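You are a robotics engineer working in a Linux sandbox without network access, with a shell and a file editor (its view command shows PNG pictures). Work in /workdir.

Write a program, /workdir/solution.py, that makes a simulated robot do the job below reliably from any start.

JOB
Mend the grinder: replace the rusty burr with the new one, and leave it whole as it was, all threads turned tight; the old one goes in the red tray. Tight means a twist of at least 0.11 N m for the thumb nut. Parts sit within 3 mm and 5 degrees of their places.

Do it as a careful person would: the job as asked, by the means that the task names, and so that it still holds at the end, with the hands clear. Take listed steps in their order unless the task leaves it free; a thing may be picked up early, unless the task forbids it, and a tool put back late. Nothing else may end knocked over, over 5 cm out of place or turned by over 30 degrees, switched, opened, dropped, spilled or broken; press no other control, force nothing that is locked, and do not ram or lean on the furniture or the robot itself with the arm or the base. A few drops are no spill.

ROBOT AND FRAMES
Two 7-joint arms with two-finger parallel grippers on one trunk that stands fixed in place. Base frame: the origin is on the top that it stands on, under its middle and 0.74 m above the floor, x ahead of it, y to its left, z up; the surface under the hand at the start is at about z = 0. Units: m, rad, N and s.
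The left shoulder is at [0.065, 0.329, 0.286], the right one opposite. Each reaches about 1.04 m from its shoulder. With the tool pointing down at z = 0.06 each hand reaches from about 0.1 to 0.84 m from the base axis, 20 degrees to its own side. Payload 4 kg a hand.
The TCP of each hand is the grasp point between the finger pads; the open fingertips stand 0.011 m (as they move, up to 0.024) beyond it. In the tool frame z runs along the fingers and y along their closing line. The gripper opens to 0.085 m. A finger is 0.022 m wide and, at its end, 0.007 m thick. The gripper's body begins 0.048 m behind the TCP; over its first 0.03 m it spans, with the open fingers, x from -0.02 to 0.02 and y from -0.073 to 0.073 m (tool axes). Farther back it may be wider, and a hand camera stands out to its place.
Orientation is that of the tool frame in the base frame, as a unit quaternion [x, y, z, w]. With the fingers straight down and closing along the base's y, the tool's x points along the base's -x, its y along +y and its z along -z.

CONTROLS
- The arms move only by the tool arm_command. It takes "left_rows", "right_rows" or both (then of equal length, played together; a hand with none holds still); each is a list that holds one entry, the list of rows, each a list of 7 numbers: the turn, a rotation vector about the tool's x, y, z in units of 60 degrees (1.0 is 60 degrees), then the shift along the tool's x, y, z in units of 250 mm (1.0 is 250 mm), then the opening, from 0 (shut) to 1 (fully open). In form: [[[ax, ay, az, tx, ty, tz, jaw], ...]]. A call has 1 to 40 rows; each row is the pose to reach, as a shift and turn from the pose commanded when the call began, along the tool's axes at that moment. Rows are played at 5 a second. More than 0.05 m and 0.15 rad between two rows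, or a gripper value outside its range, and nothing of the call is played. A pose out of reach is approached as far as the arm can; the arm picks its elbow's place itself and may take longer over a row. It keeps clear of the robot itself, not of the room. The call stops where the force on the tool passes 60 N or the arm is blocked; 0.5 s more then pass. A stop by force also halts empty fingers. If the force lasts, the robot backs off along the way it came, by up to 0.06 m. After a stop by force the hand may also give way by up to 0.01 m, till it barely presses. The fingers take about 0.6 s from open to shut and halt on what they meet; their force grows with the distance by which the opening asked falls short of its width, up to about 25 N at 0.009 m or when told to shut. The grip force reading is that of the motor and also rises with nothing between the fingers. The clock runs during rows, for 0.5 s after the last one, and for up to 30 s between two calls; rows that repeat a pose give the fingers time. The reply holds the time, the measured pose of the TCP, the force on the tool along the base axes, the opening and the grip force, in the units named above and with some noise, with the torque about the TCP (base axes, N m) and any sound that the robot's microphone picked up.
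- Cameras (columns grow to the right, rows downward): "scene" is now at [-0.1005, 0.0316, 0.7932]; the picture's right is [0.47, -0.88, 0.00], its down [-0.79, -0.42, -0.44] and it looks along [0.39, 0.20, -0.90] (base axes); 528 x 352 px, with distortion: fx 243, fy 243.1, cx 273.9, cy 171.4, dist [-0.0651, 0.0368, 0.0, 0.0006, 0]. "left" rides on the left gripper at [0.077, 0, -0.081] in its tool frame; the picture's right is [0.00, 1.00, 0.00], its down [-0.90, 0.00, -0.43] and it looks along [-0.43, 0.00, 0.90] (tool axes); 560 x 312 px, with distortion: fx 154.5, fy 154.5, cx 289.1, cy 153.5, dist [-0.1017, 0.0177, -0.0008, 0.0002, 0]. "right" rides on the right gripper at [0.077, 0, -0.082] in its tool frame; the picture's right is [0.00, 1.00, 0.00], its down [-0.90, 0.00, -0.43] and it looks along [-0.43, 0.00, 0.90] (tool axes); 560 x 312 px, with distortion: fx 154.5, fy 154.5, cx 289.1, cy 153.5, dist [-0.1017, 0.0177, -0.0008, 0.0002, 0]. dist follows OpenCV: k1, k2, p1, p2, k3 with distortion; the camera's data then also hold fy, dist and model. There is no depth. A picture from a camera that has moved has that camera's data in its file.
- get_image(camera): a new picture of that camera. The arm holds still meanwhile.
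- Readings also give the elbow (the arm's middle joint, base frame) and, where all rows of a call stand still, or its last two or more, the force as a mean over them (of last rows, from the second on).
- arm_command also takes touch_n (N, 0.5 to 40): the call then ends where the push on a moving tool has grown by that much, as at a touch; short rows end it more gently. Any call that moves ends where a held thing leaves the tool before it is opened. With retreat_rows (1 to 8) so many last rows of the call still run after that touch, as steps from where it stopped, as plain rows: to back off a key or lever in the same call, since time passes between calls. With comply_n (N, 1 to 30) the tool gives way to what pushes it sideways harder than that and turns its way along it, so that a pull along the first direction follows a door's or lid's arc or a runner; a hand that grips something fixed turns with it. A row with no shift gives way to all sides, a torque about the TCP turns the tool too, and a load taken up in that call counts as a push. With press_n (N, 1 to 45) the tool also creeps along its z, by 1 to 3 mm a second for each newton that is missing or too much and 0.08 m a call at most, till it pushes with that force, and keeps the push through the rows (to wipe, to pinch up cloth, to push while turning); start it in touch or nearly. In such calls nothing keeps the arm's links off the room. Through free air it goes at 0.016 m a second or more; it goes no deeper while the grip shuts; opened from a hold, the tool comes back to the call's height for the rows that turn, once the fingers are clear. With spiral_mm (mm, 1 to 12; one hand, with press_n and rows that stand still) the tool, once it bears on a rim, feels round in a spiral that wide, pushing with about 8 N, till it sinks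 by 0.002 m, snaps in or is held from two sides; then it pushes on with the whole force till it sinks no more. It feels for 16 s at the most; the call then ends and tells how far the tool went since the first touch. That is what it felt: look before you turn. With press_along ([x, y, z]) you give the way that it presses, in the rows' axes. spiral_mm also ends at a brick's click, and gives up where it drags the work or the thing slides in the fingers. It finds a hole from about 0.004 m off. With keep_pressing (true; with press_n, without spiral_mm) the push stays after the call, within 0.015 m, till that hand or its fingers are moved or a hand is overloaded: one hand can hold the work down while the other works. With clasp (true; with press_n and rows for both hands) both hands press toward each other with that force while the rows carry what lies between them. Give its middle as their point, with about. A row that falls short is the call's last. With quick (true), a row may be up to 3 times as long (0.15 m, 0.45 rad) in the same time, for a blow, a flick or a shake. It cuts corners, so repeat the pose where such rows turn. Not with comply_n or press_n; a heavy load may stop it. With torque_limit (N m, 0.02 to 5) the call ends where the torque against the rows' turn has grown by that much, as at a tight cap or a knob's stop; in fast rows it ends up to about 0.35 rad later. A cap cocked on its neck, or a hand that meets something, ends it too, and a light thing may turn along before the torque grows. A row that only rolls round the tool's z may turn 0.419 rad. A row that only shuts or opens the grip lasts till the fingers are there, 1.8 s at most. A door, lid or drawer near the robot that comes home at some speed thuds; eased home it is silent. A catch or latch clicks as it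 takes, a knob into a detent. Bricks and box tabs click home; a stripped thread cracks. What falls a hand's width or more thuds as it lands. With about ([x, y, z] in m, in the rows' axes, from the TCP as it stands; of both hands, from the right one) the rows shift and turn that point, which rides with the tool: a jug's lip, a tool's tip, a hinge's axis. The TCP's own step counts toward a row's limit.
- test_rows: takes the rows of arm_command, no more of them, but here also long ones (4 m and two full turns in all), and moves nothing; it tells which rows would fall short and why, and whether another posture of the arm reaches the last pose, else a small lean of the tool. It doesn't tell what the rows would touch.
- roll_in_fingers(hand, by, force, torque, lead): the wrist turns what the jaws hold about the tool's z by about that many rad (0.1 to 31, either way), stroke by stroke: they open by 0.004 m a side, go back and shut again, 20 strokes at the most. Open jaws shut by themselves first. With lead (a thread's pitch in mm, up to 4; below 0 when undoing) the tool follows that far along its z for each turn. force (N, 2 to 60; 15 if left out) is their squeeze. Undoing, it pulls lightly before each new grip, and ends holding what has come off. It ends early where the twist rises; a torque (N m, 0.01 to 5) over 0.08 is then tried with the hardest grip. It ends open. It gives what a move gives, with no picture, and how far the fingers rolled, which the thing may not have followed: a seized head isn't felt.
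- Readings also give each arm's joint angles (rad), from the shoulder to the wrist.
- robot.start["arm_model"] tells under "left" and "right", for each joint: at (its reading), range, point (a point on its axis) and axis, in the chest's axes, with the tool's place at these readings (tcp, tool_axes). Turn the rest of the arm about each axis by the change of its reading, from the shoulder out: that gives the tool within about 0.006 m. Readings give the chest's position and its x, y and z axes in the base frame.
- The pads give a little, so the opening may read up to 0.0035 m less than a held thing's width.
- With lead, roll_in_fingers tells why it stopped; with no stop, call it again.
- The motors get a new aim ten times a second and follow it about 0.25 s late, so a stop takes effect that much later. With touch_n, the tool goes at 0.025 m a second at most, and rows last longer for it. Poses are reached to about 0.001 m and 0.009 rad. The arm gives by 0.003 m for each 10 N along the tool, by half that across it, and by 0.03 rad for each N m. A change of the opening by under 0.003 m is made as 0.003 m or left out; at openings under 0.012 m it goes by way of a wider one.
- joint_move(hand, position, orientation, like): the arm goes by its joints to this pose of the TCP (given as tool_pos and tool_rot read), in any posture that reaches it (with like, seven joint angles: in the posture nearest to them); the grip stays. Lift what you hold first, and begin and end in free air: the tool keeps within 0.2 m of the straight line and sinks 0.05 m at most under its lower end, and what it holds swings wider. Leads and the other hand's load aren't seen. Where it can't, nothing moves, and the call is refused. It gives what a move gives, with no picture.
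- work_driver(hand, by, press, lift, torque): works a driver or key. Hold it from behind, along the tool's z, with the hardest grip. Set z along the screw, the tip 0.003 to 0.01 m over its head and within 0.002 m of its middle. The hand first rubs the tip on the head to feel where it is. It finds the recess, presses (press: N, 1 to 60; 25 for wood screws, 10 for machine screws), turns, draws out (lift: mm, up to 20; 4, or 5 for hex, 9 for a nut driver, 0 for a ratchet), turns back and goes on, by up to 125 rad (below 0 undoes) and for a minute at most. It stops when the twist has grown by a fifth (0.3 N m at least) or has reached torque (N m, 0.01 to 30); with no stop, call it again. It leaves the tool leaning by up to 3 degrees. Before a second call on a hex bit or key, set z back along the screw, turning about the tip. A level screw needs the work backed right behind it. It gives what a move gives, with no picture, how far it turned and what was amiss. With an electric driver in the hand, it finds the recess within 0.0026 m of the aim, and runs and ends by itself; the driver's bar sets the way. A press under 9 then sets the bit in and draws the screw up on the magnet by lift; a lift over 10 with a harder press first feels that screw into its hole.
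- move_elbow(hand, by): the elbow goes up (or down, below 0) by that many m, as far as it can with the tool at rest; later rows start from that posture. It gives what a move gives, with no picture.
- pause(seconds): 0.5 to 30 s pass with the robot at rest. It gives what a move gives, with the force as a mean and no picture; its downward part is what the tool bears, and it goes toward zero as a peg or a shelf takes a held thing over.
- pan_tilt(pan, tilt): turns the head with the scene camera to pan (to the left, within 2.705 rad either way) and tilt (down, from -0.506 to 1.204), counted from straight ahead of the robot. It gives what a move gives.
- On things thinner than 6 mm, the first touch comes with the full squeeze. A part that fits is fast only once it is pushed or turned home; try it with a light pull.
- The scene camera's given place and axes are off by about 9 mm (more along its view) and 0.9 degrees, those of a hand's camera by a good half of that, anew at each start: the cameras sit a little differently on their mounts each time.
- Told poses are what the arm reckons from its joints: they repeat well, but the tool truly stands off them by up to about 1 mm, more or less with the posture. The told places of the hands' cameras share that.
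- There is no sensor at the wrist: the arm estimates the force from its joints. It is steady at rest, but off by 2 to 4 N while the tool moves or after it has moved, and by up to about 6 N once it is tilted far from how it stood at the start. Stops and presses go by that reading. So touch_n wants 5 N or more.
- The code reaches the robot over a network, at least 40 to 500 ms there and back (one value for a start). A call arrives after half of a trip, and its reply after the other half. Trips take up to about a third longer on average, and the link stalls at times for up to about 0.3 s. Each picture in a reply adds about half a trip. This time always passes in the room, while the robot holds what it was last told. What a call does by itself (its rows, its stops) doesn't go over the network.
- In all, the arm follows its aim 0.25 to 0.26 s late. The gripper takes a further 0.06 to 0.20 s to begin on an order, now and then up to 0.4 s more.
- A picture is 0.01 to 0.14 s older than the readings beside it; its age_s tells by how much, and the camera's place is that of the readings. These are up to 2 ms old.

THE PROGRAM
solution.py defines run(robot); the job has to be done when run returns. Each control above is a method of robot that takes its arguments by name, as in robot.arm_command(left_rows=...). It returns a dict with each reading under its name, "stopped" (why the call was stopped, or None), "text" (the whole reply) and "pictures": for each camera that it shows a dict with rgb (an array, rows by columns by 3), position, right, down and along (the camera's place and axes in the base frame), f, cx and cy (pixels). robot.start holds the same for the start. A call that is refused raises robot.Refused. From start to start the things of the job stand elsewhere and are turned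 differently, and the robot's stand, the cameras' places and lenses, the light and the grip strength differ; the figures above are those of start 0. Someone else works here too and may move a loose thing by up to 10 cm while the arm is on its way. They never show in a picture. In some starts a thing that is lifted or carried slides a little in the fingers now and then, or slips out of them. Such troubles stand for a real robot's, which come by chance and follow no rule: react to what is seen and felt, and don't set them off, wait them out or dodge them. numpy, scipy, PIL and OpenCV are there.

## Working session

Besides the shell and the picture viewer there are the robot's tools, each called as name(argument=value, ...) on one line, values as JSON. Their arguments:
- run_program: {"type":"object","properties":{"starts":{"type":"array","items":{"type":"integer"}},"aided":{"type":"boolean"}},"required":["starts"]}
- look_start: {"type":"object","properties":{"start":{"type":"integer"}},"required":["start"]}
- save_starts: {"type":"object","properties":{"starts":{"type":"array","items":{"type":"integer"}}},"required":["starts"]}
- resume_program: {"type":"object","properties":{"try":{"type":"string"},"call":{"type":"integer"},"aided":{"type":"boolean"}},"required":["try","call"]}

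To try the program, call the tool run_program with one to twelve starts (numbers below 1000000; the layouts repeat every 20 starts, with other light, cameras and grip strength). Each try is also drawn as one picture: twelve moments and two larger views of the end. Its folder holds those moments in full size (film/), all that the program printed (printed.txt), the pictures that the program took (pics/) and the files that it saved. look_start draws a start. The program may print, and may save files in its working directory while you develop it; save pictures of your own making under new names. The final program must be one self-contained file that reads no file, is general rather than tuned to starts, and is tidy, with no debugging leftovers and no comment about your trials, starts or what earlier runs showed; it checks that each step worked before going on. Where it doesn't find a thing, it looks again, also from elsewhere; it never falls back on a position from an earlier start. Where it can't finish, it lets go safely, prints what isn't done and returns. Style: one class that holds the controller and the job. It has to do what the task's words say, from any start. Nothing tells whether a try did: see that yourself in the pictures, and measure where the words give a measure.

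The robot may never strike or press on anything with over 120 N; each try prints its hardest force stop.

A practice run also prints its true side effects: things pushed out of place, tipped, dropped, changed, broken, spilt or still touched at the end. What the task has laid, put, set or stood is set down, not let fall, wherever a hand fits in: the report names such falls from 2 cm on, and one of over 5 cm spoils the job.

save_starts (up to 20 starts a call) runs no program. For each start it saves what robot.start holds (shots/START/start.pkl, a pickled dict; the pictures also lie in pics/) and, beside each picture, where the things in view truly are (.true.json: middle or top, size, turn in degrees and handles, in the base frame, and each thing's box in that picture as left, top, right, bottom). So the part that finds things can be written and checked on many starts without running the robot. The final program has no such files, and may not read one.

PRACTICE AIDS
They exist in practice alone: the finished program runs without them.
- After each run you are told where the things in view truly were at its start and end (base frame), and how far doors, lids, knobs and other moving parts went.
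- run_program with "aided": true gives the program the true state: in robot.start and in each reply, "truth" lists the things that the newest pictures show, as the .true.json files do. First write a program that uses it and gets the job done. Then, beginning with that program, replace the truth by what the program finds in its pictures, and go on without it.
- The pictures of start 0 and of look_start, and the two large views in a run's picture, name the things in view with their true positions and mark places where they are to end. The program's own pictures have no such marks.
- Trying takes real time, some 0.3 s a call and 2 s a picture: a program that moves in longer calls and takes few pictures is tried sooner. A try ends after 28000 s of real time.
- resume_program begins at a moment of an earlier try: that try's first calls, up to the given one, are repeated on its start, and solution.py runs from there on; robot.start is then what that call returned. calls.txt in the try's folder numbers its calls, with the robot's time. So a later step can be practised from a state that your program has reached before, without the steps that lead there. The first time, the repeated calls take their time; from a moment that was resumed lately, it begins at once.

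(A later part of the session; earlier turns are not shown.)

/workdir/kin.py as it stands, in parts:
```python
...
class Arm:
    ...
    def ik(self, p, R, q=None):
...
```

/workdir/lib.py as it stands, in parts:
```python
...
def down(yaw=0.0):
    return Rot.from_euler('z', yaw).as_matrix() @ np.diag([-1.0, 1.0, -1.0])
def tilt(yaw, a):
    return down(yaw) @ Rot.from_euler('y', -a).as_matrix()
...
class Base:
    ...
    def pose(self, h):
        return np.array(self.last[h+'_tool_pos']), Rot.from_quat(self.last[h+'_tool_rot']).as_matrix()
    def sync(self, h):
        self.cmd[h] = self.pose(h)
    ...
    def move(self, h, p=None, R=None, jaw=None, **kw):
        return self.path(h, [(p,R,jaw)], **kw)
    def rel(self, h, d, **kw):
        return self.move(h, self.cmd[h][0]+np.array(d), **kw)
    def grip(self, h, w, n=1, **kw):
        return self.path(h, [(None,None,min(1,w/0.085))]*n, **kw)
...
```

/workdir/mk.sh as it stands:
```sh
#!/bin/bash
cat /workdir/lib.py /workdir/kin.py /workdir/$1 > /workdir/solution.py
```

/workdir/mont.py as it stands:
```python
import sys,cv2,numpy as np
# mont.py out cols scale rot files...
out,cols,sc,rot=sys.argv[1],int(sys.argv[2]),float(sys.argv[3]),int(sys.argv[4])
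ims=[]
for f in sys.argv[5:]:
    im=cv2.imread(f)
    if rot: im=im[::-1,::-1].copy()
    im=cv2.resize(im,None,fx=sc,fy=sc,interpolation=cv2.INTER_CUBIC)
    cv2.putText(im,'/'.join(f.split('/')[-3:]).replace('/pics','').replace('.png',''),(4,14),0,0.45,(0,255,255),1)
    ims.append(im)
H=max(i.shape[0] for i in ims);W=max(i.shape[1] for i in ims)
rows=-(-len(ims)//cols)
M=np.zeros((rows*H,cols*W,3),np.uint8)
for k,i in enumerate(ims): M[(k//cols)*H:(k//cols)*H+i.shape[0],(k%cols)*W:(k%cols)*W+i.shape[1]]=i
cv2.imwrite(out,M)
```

View /workdir/pics/m2.png

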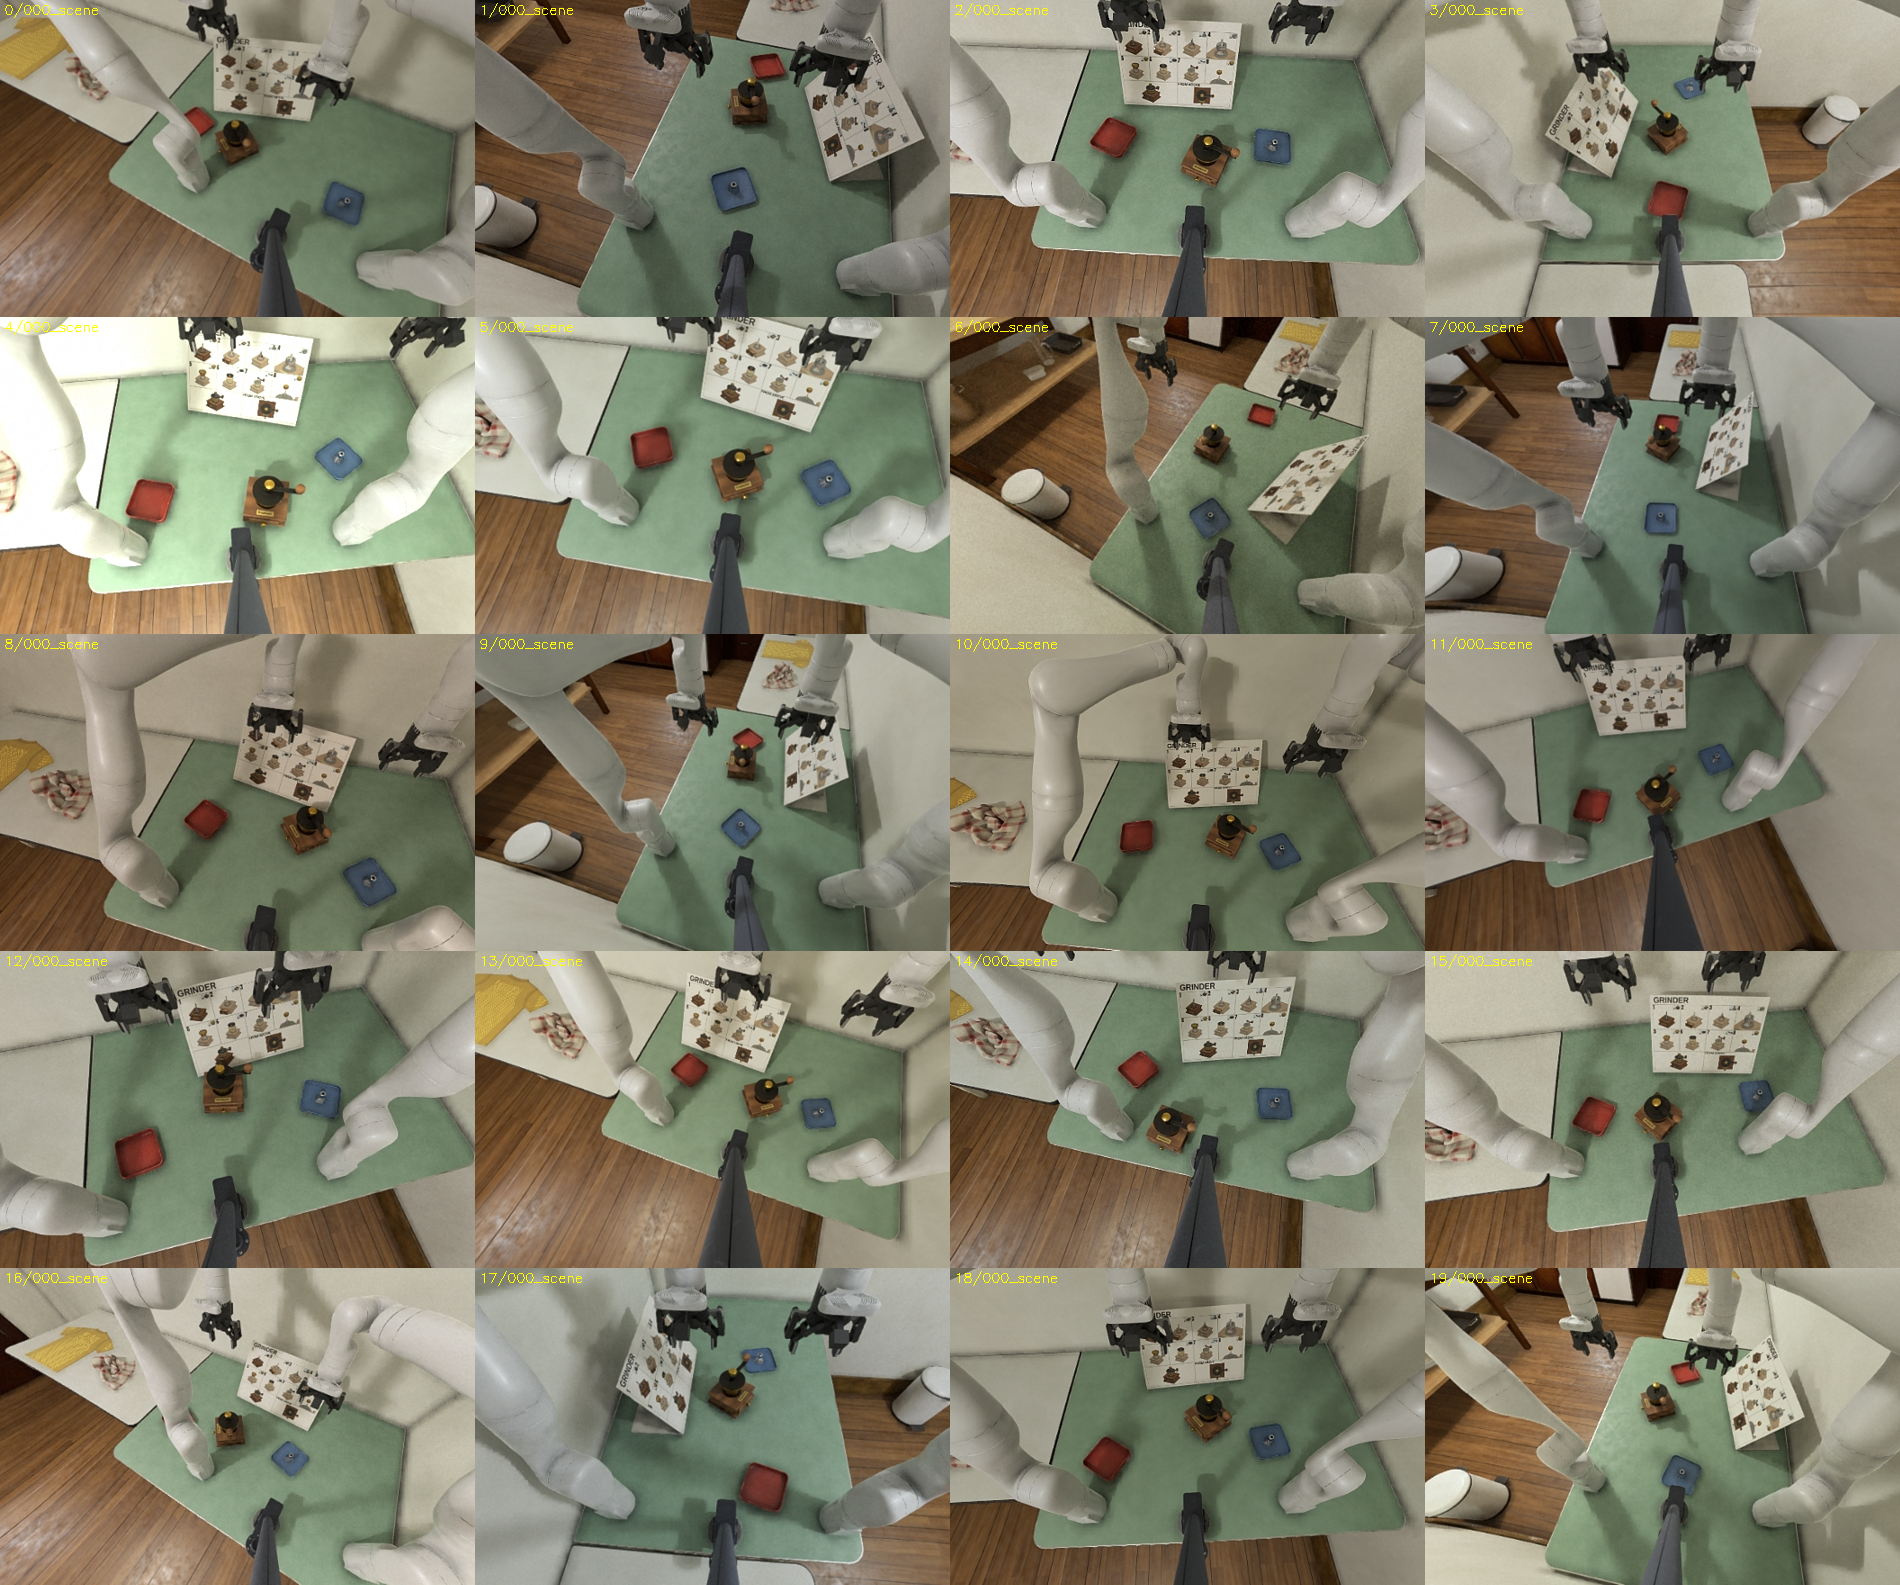

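```bash
cd /workdir; P=runs/008_start10/pics; python3 mont.py pics/m1.png 3 1.0 1 $P/007_right.png $P/046_right.png $P/052_right.png $P/060_right.png $P/064_right.png $P/068_right.png $P/070_right.png $P/076_right.png $P/081_right.png $P/085_right.png $P/088_right.png $P/092_right.png $P/098_right.png $P/107_right.png $P/110_right.png; cat e4.py | head -80; cat runs/008_start10/calls.txt | head -130 | cut -c1-150
```

```text
def run(robot):
    b = Base(robot)
    h='right'
    g = np.array([0.249,-0.029,0.0])
    b.call(h,'roll_in_fingers',hand=h,by=-31,force=25,lead=-1.25)
    b.look(h,['nut','crank','grinder'])
1 2.6 s arm_command
2 6.0 s arm_command
3 7.0 s arm_command
4 7.4 s get_image
5 9.7 s arm_command
6 10.1 s get_image
7 11.8 s arm_command
8 13.2 s arm_command
9 18.3 s arm_command
10 23.9 s arm_command
11 29.3 s arm_command
12 34.7 s arm_command
13 40.1 s arm_command
14 45.4 s arm_command
15 50.9 s arm_command
16 56.3 s arm_command
17 61.3 s arm_command
18 66.7 s arm_command
19 72.3 s arm_command
20 77.7 s arm_command
21 83.3 s arm_command
22 88.7 s arm_command
23 94.2 s arm_command
24 99.5 s arm_command
25 105.0 s arm_command
26 110.4 s arm_command
27 110.7 s get_image
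28 111.3 s get_image
29 112.5 s arm_command
30 113.5 s arm_command
31 115.3 s arm_command
32 115.7 s get_image
33 116.1 s get_image
34 118.1 s arm_command
35 119.5 s arm_command
36 120.5 s arm_command
37 121.9 s arm_command
38 122.9 s arm_command
39 123.2 s get_image
40 125.0 s arm_command
41 127.4 s arm_command
42 127.7 s get_image
43 131.9 s arm_command
44 132.9 s arm_command
45 133.3 s get_image
46 135.3 s arm_command
47 135.7 s get_image
48 137.4 s arm_command
49 137.8 s get_image
50 138.2 s get_image
51 140.0 s arm_command
52 140.3 s get_image
53 140.8 s get_image
54 143.0 s arm_command
55 144.8 s arm_command
56 147.0 s arm_command
57 147.3 s get_image
58 148.9 s arm_command
59 149.9 s arm_command
60 150.2 s get_image
61 152.0 s arm_command
62 156.0 s arm_command
63 156.3 s get_image
64 157.9 s arm_command
65 159.1 s arm_command
66 159.4 s get_image
67 161.0 s arm_command
68 162.6 s arm_command
69 163.0 s get_image
70 163.5 s get_image
71 165.7 s arm_command
72 166.0 s get_image
73 166.6 s get_image
74 168.6 s arm_command
75 176.1 s arm_command
76 177.7 s arm_command
77 179.1 s arm_command
78 180.2 s arm_command
79 180.5 s get_image
80 182.7 s arm_command
81 185.0 s arm_command
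82 185.3 s get_image
83 186.8 s arm_command
84 187.1 s get_image
85 187.6 s get_image
```

View /workdir/pics/m1.png

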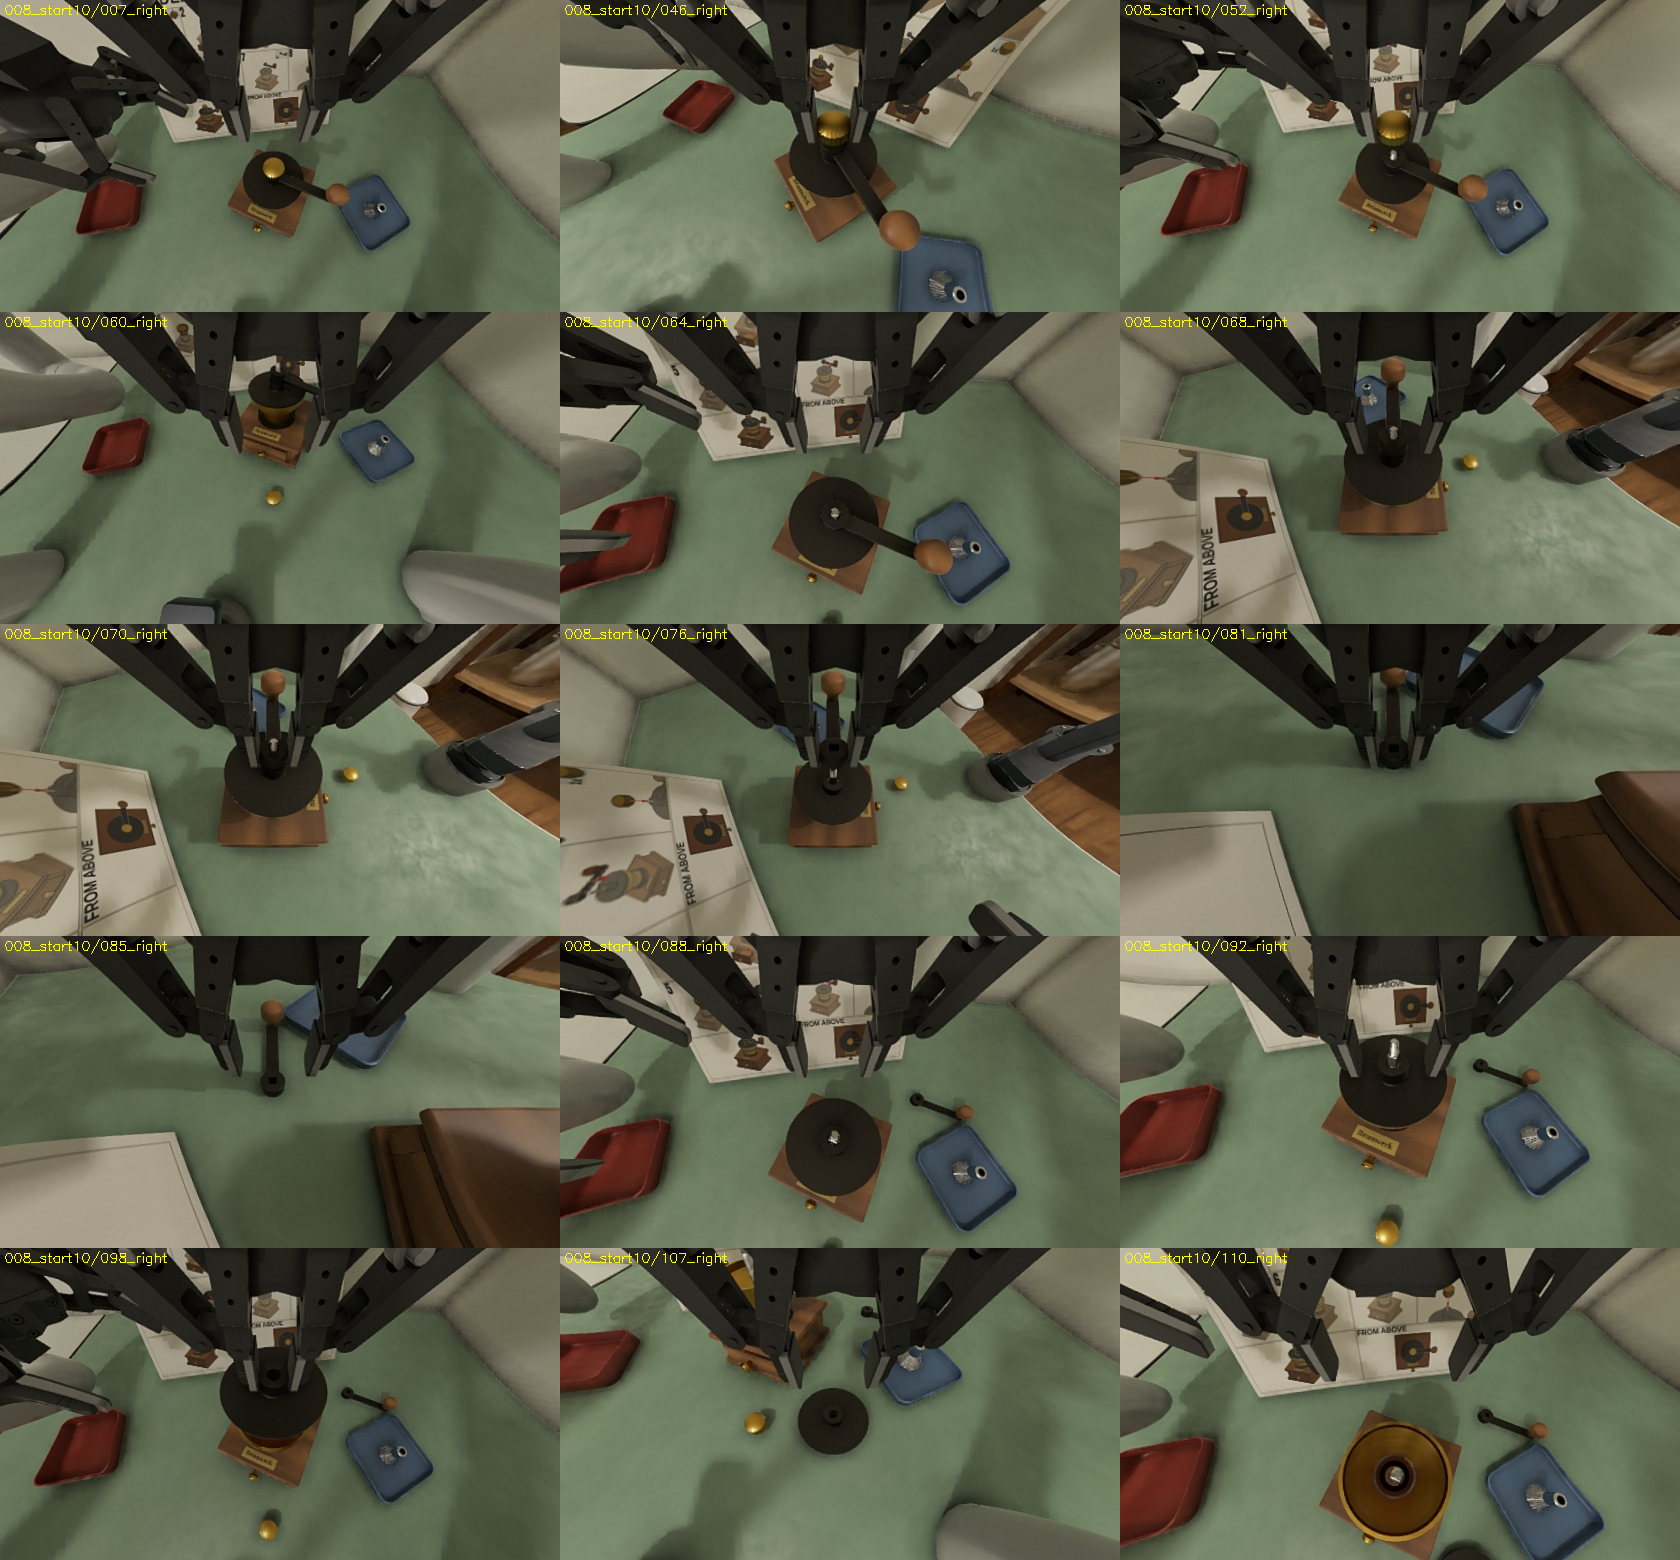

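```bash
cd /workdir; cut -c1-210 runs/013_start10/printed.txt | head -70; python3 -c "
import pickle
s=pickle.load(open('shots/3/start.pkl','rb'))
print(s.keys()); print(s['arm_model']['right']['range']); print(s['text'][:1500])
for k,v in s['pictures'].items(): print(k,{a:b for a,b in v.items() if a!='rgb'})
"
```

```text
 r t 189.0 [0.3476, -0.0877, 0.2199] yaw 0.2 e [-0.4  0.3 -0.1] F [-1.8, 1.2, -2.0] T [-0.09, -0.22, -0.05] gap 0.0179 0.2   
 l t 191.6 [0.4002, 0.2499, 0.3507] yaw -46.0 e [ 0.2 -0.1  0.7] F [-1.0, 0.2, -1.0] T [-0.12, -0.35, 0.03] gap 0.0851 0.1   
jm roll r t 195.7 [0.3909, -0.0881, 0.2001] yaw -90.2 e [-0.3 -0.1  0.1] F [-0.8, 0.3, -1.6] T [-0.15, 0.0, 0.0] gap 0.0179 0.2   [0.602, 0.356, -0.033, 1.789, 0.012, 0.998, 0.929]
 r t 196.9 [0.3914, -0.0877, 0.1352] yaw -90.1 e [ 0.2  0.3 -0.3] F [-0.6, 0.4, -1.6] T [0.07, -0.09, 0.04] gap 0.0179 0.0   
 r t 198.3 [0.3914, -0.0878, 0.1357] yaw -90.1 e [0.2 0.2 0.2] F [-1.2, 0.3, -1.0] T [0.07, -0.07, 0.05] gap 0.0045 34.7   
 r t 199.7 [0.3914, -0.0882, 0.1517] yaw -90.1 e [ 0.2 -0.2  0.2] F [0.0, 1.3, -2.8] T [-0.18, -0.04, 0.15] gap 0.0045 34.9   
 r t 201.5 [0.3911, -0.0881, 0.2319] yaw -90.1 e [-0.1 -0.1  0.4] F [0.4, 1.0, -2.8] T [0.05, -0.01, 0.11] gap 0.0045 34.6   
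jm roll r t 204.0 [0.4233, 0.0803, 0.2306] yaw -90.1 e [ 0.1  0.3 -0.4] F [-0.7, -0.1, -1.9] T [-0.03, -0.02, -0.11] gap 0.0045 34.5   [0.817, 0.627, -0.049, 1.225, 0.03, 1.292, 0.705]
   T mill hopper [0.382, 0.08, 0.191] [0.09, 0.09, 0.045] -114.0 0 [0.168, 0.214]
 r t 206.4 [0.4231, 0.0801, 0.0653] yaw -90.1 e [-0.1  0.1 -0.7] F [-1.0, 0.2, -1.8] T [-0.05, -0.16, 0.15] gap 0.004 34.3   
 r t 207.9 [0.423, 0.0802, 0.0626] yaw -90.1 e [-0.2  0.2  4.6] F [-1.3, 0.2, -1.4] T [-0.18, -0.25, 0.12] gap 0.004 33.8 STOP ["stopped in row 1 (right hand): the force on the tool changed by as much as was as
 r t 209.1 [0.4232, 0.0804, 0.0631] yaw -90.1 e [0.2 0.2 0.5] F [-1.4, 0.1, -0.3] T [-0.15, -0.2, 0.15] gap 0.0179 0.2   
 r t 210.1 [0.4235, 0.0799, 0.093] yaw -90.1 e [ 0.5 -0.3  0.4] F [-0.5, 0.5, -1.3] T [-0.06, -0.04, 0.1] gap 0.0179 0.1   
   T mill hopper [0.381, 0.08, 0.023] [0.09, 0.09, 0.045] -118.0 0 [0.0, 0.045]
 r t 212.2 [0.4223, 0.0796, 0.2234] yaw -90.1 e [-0.7 -0.6  0.8] F [-0.6, 0.1, -2.0] T [-0.03, -0.03, 0.11] gap 0.0179 0.1   
 r t 214.4 [0.3503, -0.0916, 0.2198] yaw -49.8 e [-0.3 -0.5 -0.2] F [0.0, 0.2, -0.8] T [-0.06, 0.1, 0.22] gap 0.0664 0.2   
 r t 215.7 [0.3506, -0.0915, 0.169] yaw -49.8 e [ 0.  -0.4 -1. ] F [0.5, 0.9, -0.9] T [-0.16, 0.3, 0.29] gap 0.0664 0.1   
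 r t 219.8 [0.3508, -0.0912, 0.0989] yaw -49.8 e [ 0.2 -0.1 -0.1] F [-0.5, -0.2, 0.1] T [0.01, 0.07, 0.16] gap 0.0664 0.1   
 r t 222.0 [0.3507, -0.0913, 0.0989] yaw -49.8 e [ 0.1 -0.2 -0.1] F [-0.5, -0.8, 0.1] T [0.11, 0.05, 0.01] gap 0.0509 37.2   
   T ring burr [0.349, -0.087, 0.074] [0.051, 0.051, 0.023] -114.0 0 [0.062, 0.085]
 r t 223.7 [0.3511, -0.0914, 0.1149] yaw -49.8 e [ 0.5 -0.3 -0.1] F [-0.4, -1.0, -2.8] T [0.09, 0.01, -0.07] gap 0.0509 37.8   
   T ring burr [0.349, -0.088, 0.089] [0.051, 0.051, 0.023] -114.0 0 [0.078, 0.101]
   T rusty burr [0.348, -0.088, 0.08] [0.041, 0.041, 0.036] -114.0 0 [0.062, 0.098]
 r t 226.0 [0.3507, -0.0911, 0.2099] yaw -49.8 e [ 0.1 -0.  -0.1] F [-0.1, 0.0, -2.0] T [0.01, -0.01, 0.07] gap 0.0509 37.5   
   T ring burr [0.349, -0.087, 0.184] [0.051, 0.051, 0.023] -111.0 0 [0.173, 0.196]
 r t 228.5 [0.2398, 0.08, 0.2098] yaw -49.8 e [-0.2  0.  -0.2] F [1.2, -0.3, -1.1] T [-0.05, 0.13, 0.13] gap 0.0509 37.8   
 r t 230.3 [0.2401, 0.0794, 0.0413] yaw -49.9 e [ 0.1 -0.6 -0.7] F [-0.4, -1.2, -1.3] T [0.1, -0.07, -0.01] gap 0.0509 37.6   
 r t 232.2 [0.2401, 0.0794, 0.0371] yaw -49.8 e [ 0.1 -0.6  3.1] F [-0.2, -1.8, -0.8] T [0.27, -0.01, -0.05] gap 0.0509 37.6 STOP ["stopped in row 1 (right hand): the force on the tool changed by as much as was
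 r t 233.4 [0.2401, 0.0794, 0.037] yaw -49.8 e [ 0.   0.  -0.1] F [-0.4, -1.6, -1.2] T [0.3, -0.02, -0.05] gap 0.0659 0.1   
 r t 234.4 [0.2403, 0.0794, 0.0679] yaw -49.9 e [0.2 0.  0.8] F [-0.3, -0.2, -1.6] T [0.01, 0.07, 0.06] gap 0.0659 0.1   
   T ring burr [0.238, 0.084, 0.012] [0.051, 0.051, 0.023] -111.0 0 [0.0, 0.023]
 r t 236.6 [0.2395, 0.0801, 0.2067] yaw -49.8 e [-0.6  0.7 -0.4] F [-0.1, -0.8, -1.2] T [0.14, 0.06, -0.05] gap 0.0659 0.0   
 r t 238.6 [0.3527, -0.0934, 0.2007] yaw -49.8 e [ 0.8 -0.8  0.7] F [0.1, -0.2, -0.4] T [0.08, -0.06, 0.19] gap 0.0339 0.1   
 r t 239.6 [0.3512, -0.0924, 0.17] yaw -49.8 e [-0.7  0.2  0. ] F [-0.5, -0.5, -0.6] T [0.12, -0.04, 0.1] gap 0.0339 0.1   
 r t 243.2 [0.3518, -0.0924, 0.1121] yaw -49.8 e [-0.1  0.2  0.1] F [1.3, 0.3, -2.0] T [0.0, 0.38, 0.06] gap 0.0339 0.0   
 r t 245.1 [0.3517, -0.0926, 0.1125] yaw -49.8 e [-0.2 -0.   0.5] F [0.3, -0.4, -1.9] T [-0.11, 0.38, 0.16] gap 0.0179 37.6   
   T rusty burr [0.349, -0.088, 0.08] [0.041, 0.041, 0.036] -115.0 0 [0.062, 0.098]
 r t 247.2 [0.3515, -0.0926, 0.1282] yaw -49.7 e [-0.4 -0.   0.2] F [-1.6, -1.0, -1.9] T [-0.02, -0.2, 0.12] gap 0.0179 37.5   
   T rusty burr [0.349, -0.088, 0.096] [0.041, 0.041, 0.036] -115.0 0 [0.078, 0.114]
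 r t 249.5 [0.3522, -0.0926, 0.2231] yaw -49.8 e [ 0.3 -0.   0.1] F [-0.3, 0.4, -2.4] T [0.03, 0.07, -0.07] gap 0.0179 37.7   
   T coffee grinder [0.348, -0.088, 0.079] [0.132, 0.132, 0.159] -114.0 0 [0.0, 0.159]
   T rusty burr [0.349, -0.088, 0.191] [0.041, 0.041, 0.036] -115.0 0 [0.172, 0.209]
 r t 251.2 [0.3911, -0.1389, 0.2237] yaw -49.9 e [ 0.5 -0.5  0.7] F [-1.2, 0.7, -1.7] T [-0.12, -0.09, -0.03] gap 0.0179 37.7   
 r t 252.9 [0.3512, -0.0927, 0.2235] yaw -49.8 e [-0.7 -0.1  0.5] F [-0.2, -1.0, -1.9] T [0.01, 0.05, -0.02] gap 0.0179 38.1   
 r t 253.9 [0.3523, -0.0934, 0.2136] yaw -49.8 e [-0.1 -0.2  0.6] F [0.1, -0.8, -0.2] T [-0.09, 0.08, 0.11] gap 0.0179 37.8   
 r t 256.5 [0.3515, -0.0934, 0.1696] yaw -49.7 e [-0.9 -0.2 -0.4] F [-3.0, -1.1, 0.1] T [0.13, 0.08, 0.05] gap 0.0179 38.1   
   T coffee grinder [0.348, -0.088, 0.079] [0.132, 0.132, 0.159] -114.0 0 [0.0, 0.159]
   T rusty burr [0.348, -0.088, 0.137] [0.041, 0.041, 0.036] -115.0 0 [0.119, 0.156]
 r t 258.2 [0.3531, -0.0934, 0.2137] yaw -49.9 e [ 0.7 -0.2  0.7] F [0.0, 0.1, -3.1] T [0.13, 0.02, -0.06] gap 0.0179 37.2   
 r t 259.2 [0.3526, -0.0933, 0.2133] yaw -49.8 e [-0.2  0.4  0.3] F [0.0, 0.1, -3.1] T [0.13, 0.04, -0.04] gap 0.0179 37.5   
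 r t 261.2 [0.3524, -0.0932, 0.1948] yaw -49.7 e [-0.4  0.5 24.8] F [-1.6, -0.8, 0.8] T [-0.09, 0.11, -0.02] gap 0.0179 37.4 STOP ["stopped in row 2 (right hand): the force on the tool changed by as much as was
   T coffee grinder [0.348, -0.088, 0.079] [0.132, 0.132, 0.159] -114.0 0 [0.0, 0.159]
   T rusty burr [0.349, -0.089, 0.163] [0.041, 0.041, 0.036] -115.0 0 [0.144, 0.181]
 r t 262.7 [0.353, -0.0939, 0.213] yaw -49.9 e [ 0.2 -0.2  0. ] F [-0.8, -0.3, -2.3] T [0.21, 0.13, 0.07] gap 0.0179 38.0   
 r t 263.7 [0.3545, -0.0947, 0.2133] yaw -49.8 e [ 1.  -0.2  0.3] F [-0.3, 0.1, -1.4] T [0.01, 0.12, -0.06] gap 0.0179 38.1   
 r t 265.7 [0.3529, -0.0945, 0.1955] yaw -49.7 e [-0.6 -0.  25.5] F [-0.6, 0.5, -0.4] T [0.13, -0.03, 0.06] gap 0.0179 38.1 STOP ["stopped in row 2 (right hand): the force on the tool changed by as much as was 
   T coffee grinder [0.348, -0.088, 0.079] [0.132, 0.132, 0.159] -114.0 0 [0.0, 0.159]
   T rusty burr [0.35, -0.089, 0.163] [0.041, 0.041, 0.036] -115.0 1 [0.145, 0.181]
 r t 267.1 [0.3551, -0.0947, 0.2126] yaw -49.8 e [ 1.6 -0.2 -0.4] F [0.3, -0.5, -1.2] T [-0.12, 0.03, -0.1] gap 0.0179 37.9   
dict_keys(['stopped', 'text', 'time', 'left_tool_pos', 'left_tool_rot', 'left_ft_force', 'left_ft_torque', 'left_finger_gap', 'left_finger_force', 'left_joint angles', 'left_elbow', 'right_tool_pos', 'right_tool_rot', 'right_ft_force', 'right_ft_torque', 'right_finger_gap', 'right_finger_force', 'right_joint angles', 'right_elbow', 'chest position', 'chest axes', 'head pan, tilt', 'pictures', 'arm_model'])
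[[-3.05433, 3.05433], [-2.19911, 2.19911], [-3.05433, 3.05433], [0.03491, 2.53073], [-3.05433, 3.05433], [-2.04204, 2.04204], [-3.05433, 3.05433]]
time: 0.0
left_tool_pos: [0.4178, 0.1914, 0.3525]
left_tool_rot: [0.0, 1.0, 0.0, 0.0]
left_ft_force: [0.0, 0.0, 0.0]
left_ft_torque: [0.0, 0.0, 0.0]
left_finger_gap: 0.0851
left_finger_force: 0.0
left_joint angles: [-0.082, 0.213, -0.565, 1.508, 0.113, 1.454, 2.655]
left_elbow: [0.145, 0.343, 0.6979]
right_tool_pos: [0.3506, -0.1364, 0.3812]
right_tool_rot: [0.0, 1.0, 0.0, 0.0]
right_ft_force: [0.0, 0.0, 0.0]
right_ft_torque: [0.0, 0.0, 0.0]
right_finger_gap: 0.0851
right_finger_force: 0.1
right_joint angles: [0.129, 0.11, -0.515, 1.52, 0.054, 1.525, 2.498]
right_elbow: [0.1031, -0.331, 0.7039]
chest position: [-0.0, -0.0, 0.2856]
chest axes: [[1.0, 0.0, 0.0], [0.0, 1.0, 0.0], [0.0, 0.0, 1.0]]
head pan, tilt: [-0.002, 1.044]
scene {'position': array([-8.670e-02, -1.000e-04,  7.984e-01]), 'right': array([-0.0022, -1.    ,  0.    ]), 'down': array([-0.8647,  0.0019, -0.5023]), 'along': array([ 0.5023, -0.0011, -0.8647]), 'f': 237.9, 'cx': 273.9, 'cy': 171.4, 'fy': 238.0, 'dist': array([-0.0651,  0.0368,  0.    ,  0.0006,  0.    ]), 'model': 'radial', 'age_s': 0.107}
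right {'position': array([ 0.2738, -0.1364,  0.4626]), 'right': array([ 1.3e-03,  1.0e+00, -4.0e-04]), 'down': array([ 0.9031, -0.001 ,  0.4293]), 'along': array([ 4.293e-01, -9.000e-04, -9.031e-01]), 'f': 154.5, 'cx': 289.1, 'cy': 153.5, 'fy': 154.5, 'dist': array([-0.1017,  0.0177, -0.0008,  0.0002,  0.    ]), 'model': 'radial', 'age_s': 0.088}
left {'position': array([0.3409, 0.1917, 0.4348]), 'right': array([ 1.3e-03,  1.0e+00, -9.0e-04]), 'down': array([ 9.030e-01, -7.000e-04,  4.296e-01]), 'along': array([ 0.4296, -0.0013, -0.903 ]), 'f': 154.5, 'cx': 289.1, 'cy': 153.5, 'fy': 154.5, 'dist': array([-0.1017,  0.0177, -0.0008,  0.0002,  0.    ]), 'model': 'radial', 'age_s': 0.092}
```

```bash
cd /workdir; cut -c1-260 runs/008_start10/printed.txt | head -48; sed -n 1,40p e5.py
```

```text
 l t 2.6 [0.4199, 0.1004, 0.3] yaw -57.3 e [-0.1  0.4  0. ] F [-0.6, -0.9, 0.8] T [0.11, -0.15, 0.18] gap 0.0851 0.1   
 l t 6.0 [0.3695, 0.0395, 0.2042] yaw -98.4 e [1.5 2.5 4.2] F [-1.4, -0.2, 0.3] T [-0.01, -0.01, 0.07] gap 0.0851 0.2  ['left hand out of reach, approached as far as the arm can: row 8 (row 8: joint 6, 7 at its end (1 is at the shoulder); short by 0.005 m and 
 l t 7.0 [0.3686, 0.0393, 0.201] yaw -98.4 e [ 2.6 27.3 91. ] F [-0.9, -0.2, 0.8] T [-0.02, -0.06, -0.05] gap 0.0851 0.0  ['left hand out of reach, approached as far as the arm can: row 1 (row 1: joint 6, 7 at its end (1 is at the shoulder); short by 0.029 m a
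 r t 9.7 [0.3474, -0.0876, 0.26] yaw -0.1 e [-0.6  0.4  0. ] F [0.2, -2.1, 0.2] T [0.28, 0.17, -0.01] gap 0.0384 0.1   
 r t 11.8 [0.3476, -0.0886, 0.1755] yaw -0.1 e [-0.4 -0.6  0.5] F [-0.7, 0.9, -2.0] T [-0.08, -0.08, 0.1] gap 0.0384 0.1   
roll j7 2.09 r t 13.2 [0.3475, -0.088, 0.1749] yaw 34.4 e [-0.5  0.  -0.1] F [-0.1, -0.6, -0.6] T [0.12, 0.09, -0.04] gap 0.0384 0.0   [2.904, -0.89, 1.567, 1.97, 0.929, 1.319, 2.091]
roll j7 -1.83 r t 18.3 [0.348, -0.0886, 0.1748] yaw 141.9 e [ 0.  -0.6 -0.2] F [-1.1, 0.2, -1.1] T [-0.08, 0.05, 0.12] gap 0.0384 0.0   [3.058, -0.483, 2.135, 1.965, 0.497, 0.963, -1.831]
roll j7 1.81 r t 23.9 [0.3469, -0.089, 0.1756] yaw 34.4 e [-1.1 -1.  -0.1] F [-5.5, -3.9, 1.0] T [0.09, 0.04, -0.03] gap 0.0259 37.9   [3.007, -1.278, 1.199, 1.963, 1.143, 1.782, 1.812]
roll j7 -1.83 r t 29.3 [0.3485, -0.088, 0.1755] yaw 142.1 e [ 0.5  0.  -0.2] F [-0.9, -0.3, -0.5] T [0.03, -0.04, -0.11] gap 0.0384 0.1   [3.056, -0.49, 2.124, 1.96, 0.503, 0.972, -1.834]
roll j7 1.81 r t 34.7 [0.3469, -0.0892, 0.1765] yaw 34.6 e [-1.1 -1.2  0.1] F [-4.1, -3.2, -0.3] T [0.03, 0.4, 0.01] gap 0.0269 37.9   [3.009, -1.279, 1.194, 1.963, 1.145, 1.787, 1.812]
roll j7 -1.83 r t 40.1 [0.348, -0.0883, 0.176] yaw 142.2 e [ 0.  -0.3 -0.4] F [-0.6, -0.7, -1.3] T [0.08, -0.03, 0.05] gap 0.0381 0.1   [3.053, -0.487, 2.124, 1.962, 0.501, 0.972, -1.833]
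roll j7 1.82 r t 45.4 [0.3474, -0.0887, 0.1775] yaw 34.7 e [-0.6 -0.7  0.4] F [-5.4, -3.4, -0.3] T [-0.04, -0.07, -0.05] gap 0.0264 37.8   [3.009, -1.274, 1.197, 1.958, 1.141, 1.785, 1.819]
roll j7 -1.83 r t 50.9 [0.3477, -0.0878, 0.1773] yaw 142.2 e [-0.3  0.2  0.2] F [0.3, -1.1, -1.4] T [0.16, 0.1, 0.0] gap 0.0384 0.1   [3.056, -0.485, 2.124, 1.957, 0.496, 0.979, -1.829]
roll j7 1.83 r t 56.3 [0.3474, -0.0886, 0.1783] yaw 34.4 e [-0.6 -0.6  0.5] F [-0.8, -2.1, 2.9] T [0.12, -0.14, 0.22] gap 0.0269 37.5   [2.997, -1.25, 1.216, 1.958, 1.131, 1.756, 1.827]
roll j7 -1.82 r t 61.3 [0.3479, -0.0887, 0.1777] yaw 142.1 e [-0.1 -0.7 -0.1] F [-0.8, -0.2, -0.4] T [0.1, -0.21, 0.05] gap 0.0387 0.2   [3.06, -0.478, 2.136, 1.958, 0.489, 0.974, -1.82]
roll j7 1.83 r t 66.7 [0.347, -0.089, 0.1785] yaw 34.7 e [-1. -1. -0.] F [-3.9, -1.6, -0.9] T [-0.15, 0.15, 0.03] gap 0.0269 37.7   [2.997, -1.25, 1.216, 1.958, 1.129, 1.756, 1.833]
roll j7 -1.81 r t 72.3 [0.3483, -0.0882, 0.1789] yaw 142.2 e [ 0.3 -0.2  0.4] F [-0.9, 0.7, -1.3] T [-0.03, -0.1, 0.05] gap 0.0387 0.1   [3.061, -0.475, 2.138, 1.955, 0.483, 0.976, -1.813]
roll j7 1.83 r t 77.7 [0.3473, -0.0888, 0.1798] yaw 34.3 e [-0.7 -0.8  0.6] F [-2.6, -4.6, 2.5] T [0.0, 0.17, -0.05] gap 0.0264 38.0   [2.995, -1.246, 1.218, 1.955, 1.124, 1.754, 1.833]
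roll j7 -1.81 r t 83.3 [0.3483, -0.0882, 0.1799] yaw 142.1 e [ 0.3 -0.2  0.7] F [0.1, 0.4, -1.2] T [-0.16, 0.06, -0.1] gap 0.0384 0.1   [3.061, -0.473, 2.14, 1.951, 0.48, 0.981, -1.815]
roll j7 1.83 r t 88.7 [0.3472, -0.089, 0.1804] yaw 34.4 e [-0.8 -1.   0.5] F [-4.5, -3.2, 3.3] T [-0.31, -0.06, 0.07] gap 0.0269 38.0   [2.997, -1.244, 1.216, 1.953, 1.124, 1.756, 1.834]
roll j7 -1.82 r t 94.2 [0.3482, -0.088, 0.1802] yaw 142.0 e [0.2 0.  0.3] F [-0.7, -0.1, 0.0] T [0.2, -0.11, 0.02] gap 0.0381 0.0   [3.061, -0.473, 2.138, 1.953, 0.482, 0.979, -1.817]
roll j7 1.84 r t 99.5 [0.3473, -0.0887, 0.181] yaw 34.7 e [-0.7 -0.7  0.4] F [-4.4, -3.2, 2.6] T [-0.18, -0.04, 0.05] gap 0.0259 37.8   [2.997, -1.244, 1.216, 1.951, 1.124, 1.758, 1.838]
roll j7 -1.81 r t 105.0 [0.3477, -0.0883, 0.1806] yaw 142.1 e [-0.3 -0.3 -0. ] F [-1.1, 0.0, -0.8] T [0.1, -0.06, 0.27] gap 0.0384 0.0   [3.063, -0.469, 2.142, 1.953, 0.476, 0.979, -1.81]
roll j7 1.83 r t 110.4 [0.3473, -0.0885, 0.1814] yaw 34.6 e [-0.7 -0.5  0.1] F [-1.8, -2.2, -0.7] T [-0.09, -0.03, -0.02] gap 0.0269 38.3   [3.0, -1.25, 1.21, 1.953, 1.127, 1.765, 1.831]
   T coffee grinder [0.348, -0.088, 0.079] [0.132, 0.132, 0.159] -114.0 0 [0.0, 0.159]
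   T thumb nut [0.348, -0.088, 0.164] [0.027, 0.027, 0.019] 0.0 0 [0.154, 0.173]
 r t 112.5 [0.3475, -0.0884, 0.1843] yaw 34.6 e [-0.5 -0.4 -0. ] F [-1.0, -0.3, -2.3] T [-0.18, 0.02, 0.11] gap 0.0269 37.7   
 r t 113.5 [0.3477, -0.0887, 0.2152] yaw 34.6 e [-0.3 -0.7  0.9] F [0.4, 0.3, -1.2] T [0.12, 0.12, -0.06] gap 0.0269 37.7   
 r t 115.3 [0.3478, -0.0887, 0.2143] yaw 0.2 e [-0.2 -0.7 -0. ] F [-0.6, 0.5, -1.1] T [-0.18, 0.01, 0.13] gap 0.0269 38.3   
   T coffee grinder [0.348, -0.088, 0.079] [0.132, 0.132, 0.159] -114.0 0 [0.0, 0.159]
   T mill crank [0.33, -0.128, 0.149] [0.109, 0.026, 0.034] -114.0 8 [0.124, 0.173]
   T thumb nut [0.349, -0.088, 0.196] [0.027, 0.027, 0.019] -34.0 0 [0.187, 0.206]
 r t 118.1 [0.1992, -0.0808, 0.21] yaw 0.3 e [-0.8 -0.8  0. ] F [0.0, -0.4, -1.3] T [-0.05, 0.22, -0.08] gap 0.0269 37.7   
 r t 119.5 [0.2015, -0.0809, 0.1665] yaw -0.2 e [  1.5  -0.9 126.5] F [-1.8, -0.4, -1.0] T [-0.02, -0.07, 0.16] gap 0.0269 37.4  ['right hand out of reach, approached as far as the arm can: row 2 (row 2: joint 1 at its end (1 is at the shoulder); short by 0.02
 r t 120.5 [0.2021, -0.0807, 0.1649] yaw -0.2 e [  2.1  -0.7 144.9] F [-1.2, -0.4, -1.0] T [0.09, -0.02, -0.04] gap 0.0269 37.5  ['right hand out of reach, approached as far as the arm can: row 1 (row 1: joint 1 at its end (1 is at the shoulder); short by 0.03
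 r t 121.9 [0.2022, -0.0806, 0.1649] yaw -0.2 e [0.1 0.1 0. ] F [-0.9, -0.5, -0.6] T [0.1, 0.02, -0.02] gap 0.0499 0.0  ['heard: thud'] 
 r t 122.9 [0.2013, -0.0806, 0.1953] yaw -0.1 e [-0.8  0.1  0.4] F [-0.1, -1.1, -0.6] T [0.09, 0.08, 0.08] gap 0.0499 0.1   
   T thumb nut [0.203, -0.08, 0.01] [0.027, 0.027, 0.019] -42.0 0 [0.0, 0.019]
 r t 125.0 [0.2019, -0.0809, 0.3447] yaw -0.2 e [-0.2 -0.2 -0.2] F [-1.6, -0.8, -1.6] T [0.17, -0.2, 0.07] gap 0.0499 0.1   
 r t 127.4 [0.3971, -0.0881, 0.2] yaw 0.0 e [-0.9 -0.1  0. ] F [1.0, 0.2, -0.7] T [0.01, 0.2, 0.1] gap 0.0429 0.0   
   T mill crank [0.33, -0.128, 0.149] [0.109, 0.026, 0.034] -114.0 8 [0.124, 0.173]
 r t 131.9 [0.3478, -0.0879, 0.2001] yaw -113.9 e [-0.2  0.1  0.1] F [1.0, -0.3, -1.1] T [-0.01, 0.06, 0.06] gap 0.0429 0.1   
 r t 132.9 [0.3468, -0.0876, 0.1621] yaw -113.7 e [-1.2  0.4  0.1] F [0.0, 1.1, -0.2] T [-0.04, 0.12, 0.07] gap 0.0429 0.2   
   T mill crank [0.33, -0.128, 0.149] [0.109, 0.026, 0.034] -114.0 8 [0.124, 0.173]
 r t 135.3 [0.3471, -0.0878, 0.1625] yaw -113.7 e [-0.9  0.2  0.5] F [-0.2, 1.4, -0.6] T [-0.06, 0.09, 0.07] gap 0.0232 37.6   
   T mill crank [0.33, -0.128, 0.149] [0.109, 0.026, 0.034] -114.0 8 [0.124, 0.173]
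 r t 137.4 [0.348, -0.0878, 0.1748] yaw -113.7 e [0.  0.2 0.8] F [-0.1, 0.1, -1.5] T [0.07, -0.04, -0.1] gap 0.0232 38.0   
   T coffee grinder [0.348, -0.088, 0.079] [0.132, 0.132, 0.159] -114.0 0 [0.0, 0.159]

def run(robot):
    b = Base(robot)
    h='right'
    g = np.array([0.249,-0.029,0.0])
    print(b.last['right_joint angles'])
    b.move(h,g+[0,0,0.180],down(2.0),0.45)
    for k in range(6):
        b.roll(h,-2.8-b.j7(h),0.45)
        b.roll(h,5.6,0.0,dz=0.0009)
        print(b.last['right_joint angles'])
        b.look(h,['nut','grinder'])
        b.call(h,'pause',seconds=0.5)
        f0=b.last[h+'_ft_force'][2]
        b.path(h,[(b.cmd[h][0]+[0,0,0.002],None,None)]*3)
        if b.last[h+'_ft_force'][2]>f0-2: 
            print('free?')
            break
        b.rel(h,[0,0,-0.002])
    b.look(h,['nut','grinder','crank'])
```

```bash
cd /workdir; cat > e9.py <<'EOF'

def run(robot):
    b = Base(robot)
    h='right'
    g = np.array([0.348,-0.088,0.0]); gy=math.radians(-114)
    Z=lambda z: np.array([0,0,z])
    A=Arm(robot.start,'right')
    def jm(p,R): b.jm(h,p,R,like=[float(x) for x in A.ik(p,R)])
    def truth(name,cam=h):
        r=robot.get_image(camera=cam)
        for t in r['truth']:
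            if name in t['name']:
                print('   T',t); return t
    b.move(h,g+Z(0.24),down(0),0.04/0.085)
    b.move('left',[0.40,0.25,0.35],tilt(-0.8,0.3))
    T={t['name']:t for t in robot.get_image(camera='scene')['truth']}
    for k,t in T.items(): print(k,t.get('centre'),t['yaw'],t.get('tilt'))
    def fine(p,**kw):
        b.sync(h); b.cmd[h]=(b.cmd[h][0],fine.R)
        return b.move(h,p,**kw)
    # cover
    c=np.array(T['hopper cover']['centre']); c[2]=0
    fine.R=R=down(0)
    jm(c+[0.077,0,0.12],R); t=truth('cover'); c=np.array(t['centre']); c[2]=0
    b.move(h,c+Z(0.07)); b.move(h,c+Z(0.05)); fine(c+Z(0.036))
    b.grip(h,0); truth('cover'); b.move(h,c+Z(0.215),step=0.03)
    jm(g+[0.077,0,0.215],R); truth('cover')
    for off in (0.003,0.002,0.001,0.0):
        b.move(h,g+[off,0,0.215]); b.move(h,g+[off,0,0.203])
        r=fine(g+[off,0,0.146],touch_n=6); truth('cover')
        if b.pose(h)[0][2]<0.151: break
    b.grip(h,0.04); b.rel(h,Z(0.07)); truth('cover')
    # crank
    t=T['mill crank']; ky=math.radians(t['yaw']); u=np.array([math.cos(ky),math.sin(ky),0])
    c=np.array(t['centre'])-0.0425*u; c[2]=0
    fine.R=R=down(ky)
    jm(c+0.06*u+Z(0.2),R); b.move(h,c+0.06*u+Z(0.11)); t=truth('crank')
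    b.move(h,c+Z(0.07)); b.move(h,c+Z(0.045)); fine(c+Z(0.0265))
    b.grip(h,0); truth('crank'); b.move(h,c+Z(0.215),step=0.03)
    R=down(gy); u=np.array([math.cos(gy),math.sin(gy),0]); v=np.array([-u[1],u[0],0])
    jm(g+0.077*u+Z(0.215),R); truth('crank')
    for off,dy in ((0.002,0),(0.001,0),(0,6),(0,3),(0.0,0)):
        fine.R=R=down(gy+math.radians(dy))
        b.move(h,g+off*v+Z(0.205),R); b.move(h,g+off*v+Z(0.19))
        r=fine(g+off*v+Z(0.159),touch_n=6); truth('crank')
    b.grip(h,0.04); b.rel(h,Z(0.07)); truth('crank')
    # nut
    c=np.array(T['thumb nut']['centre']); c[2]=0
    fine.R=R=down(0)
    jm(c+[0.07,0,0.22],R); b.move(h,c+[0.07,0,0.11]); t=truth('nut'); c=np.array(t['centre']); c[2]=0
    b.move(h,c+Z(0.07)); b.move(h,c+Z(0.045)); fine(c+Z(0.027))
    b.grip(h,0); truth('nut'); b.move(h,c+Z(0.215),step=0.03)
    jm(g+[0.077,0,0.215],R); truth('nut')
    q=A.ik(g+Z(0.2),R); d=-2.95-q[6]
    fine.R=R=R@Rot.from_euler('z',-d).as_matrix()
    print('q',q,A.ik(g+Z(0.2),R))
    jm(g+Z(0.21),R); b.move(h,g+Z(0.195))
    fine(g+Z(0.172),touch_n=6); truth('nut')
EOF
./mk.sh e9.py
```

```text
(no output)
```

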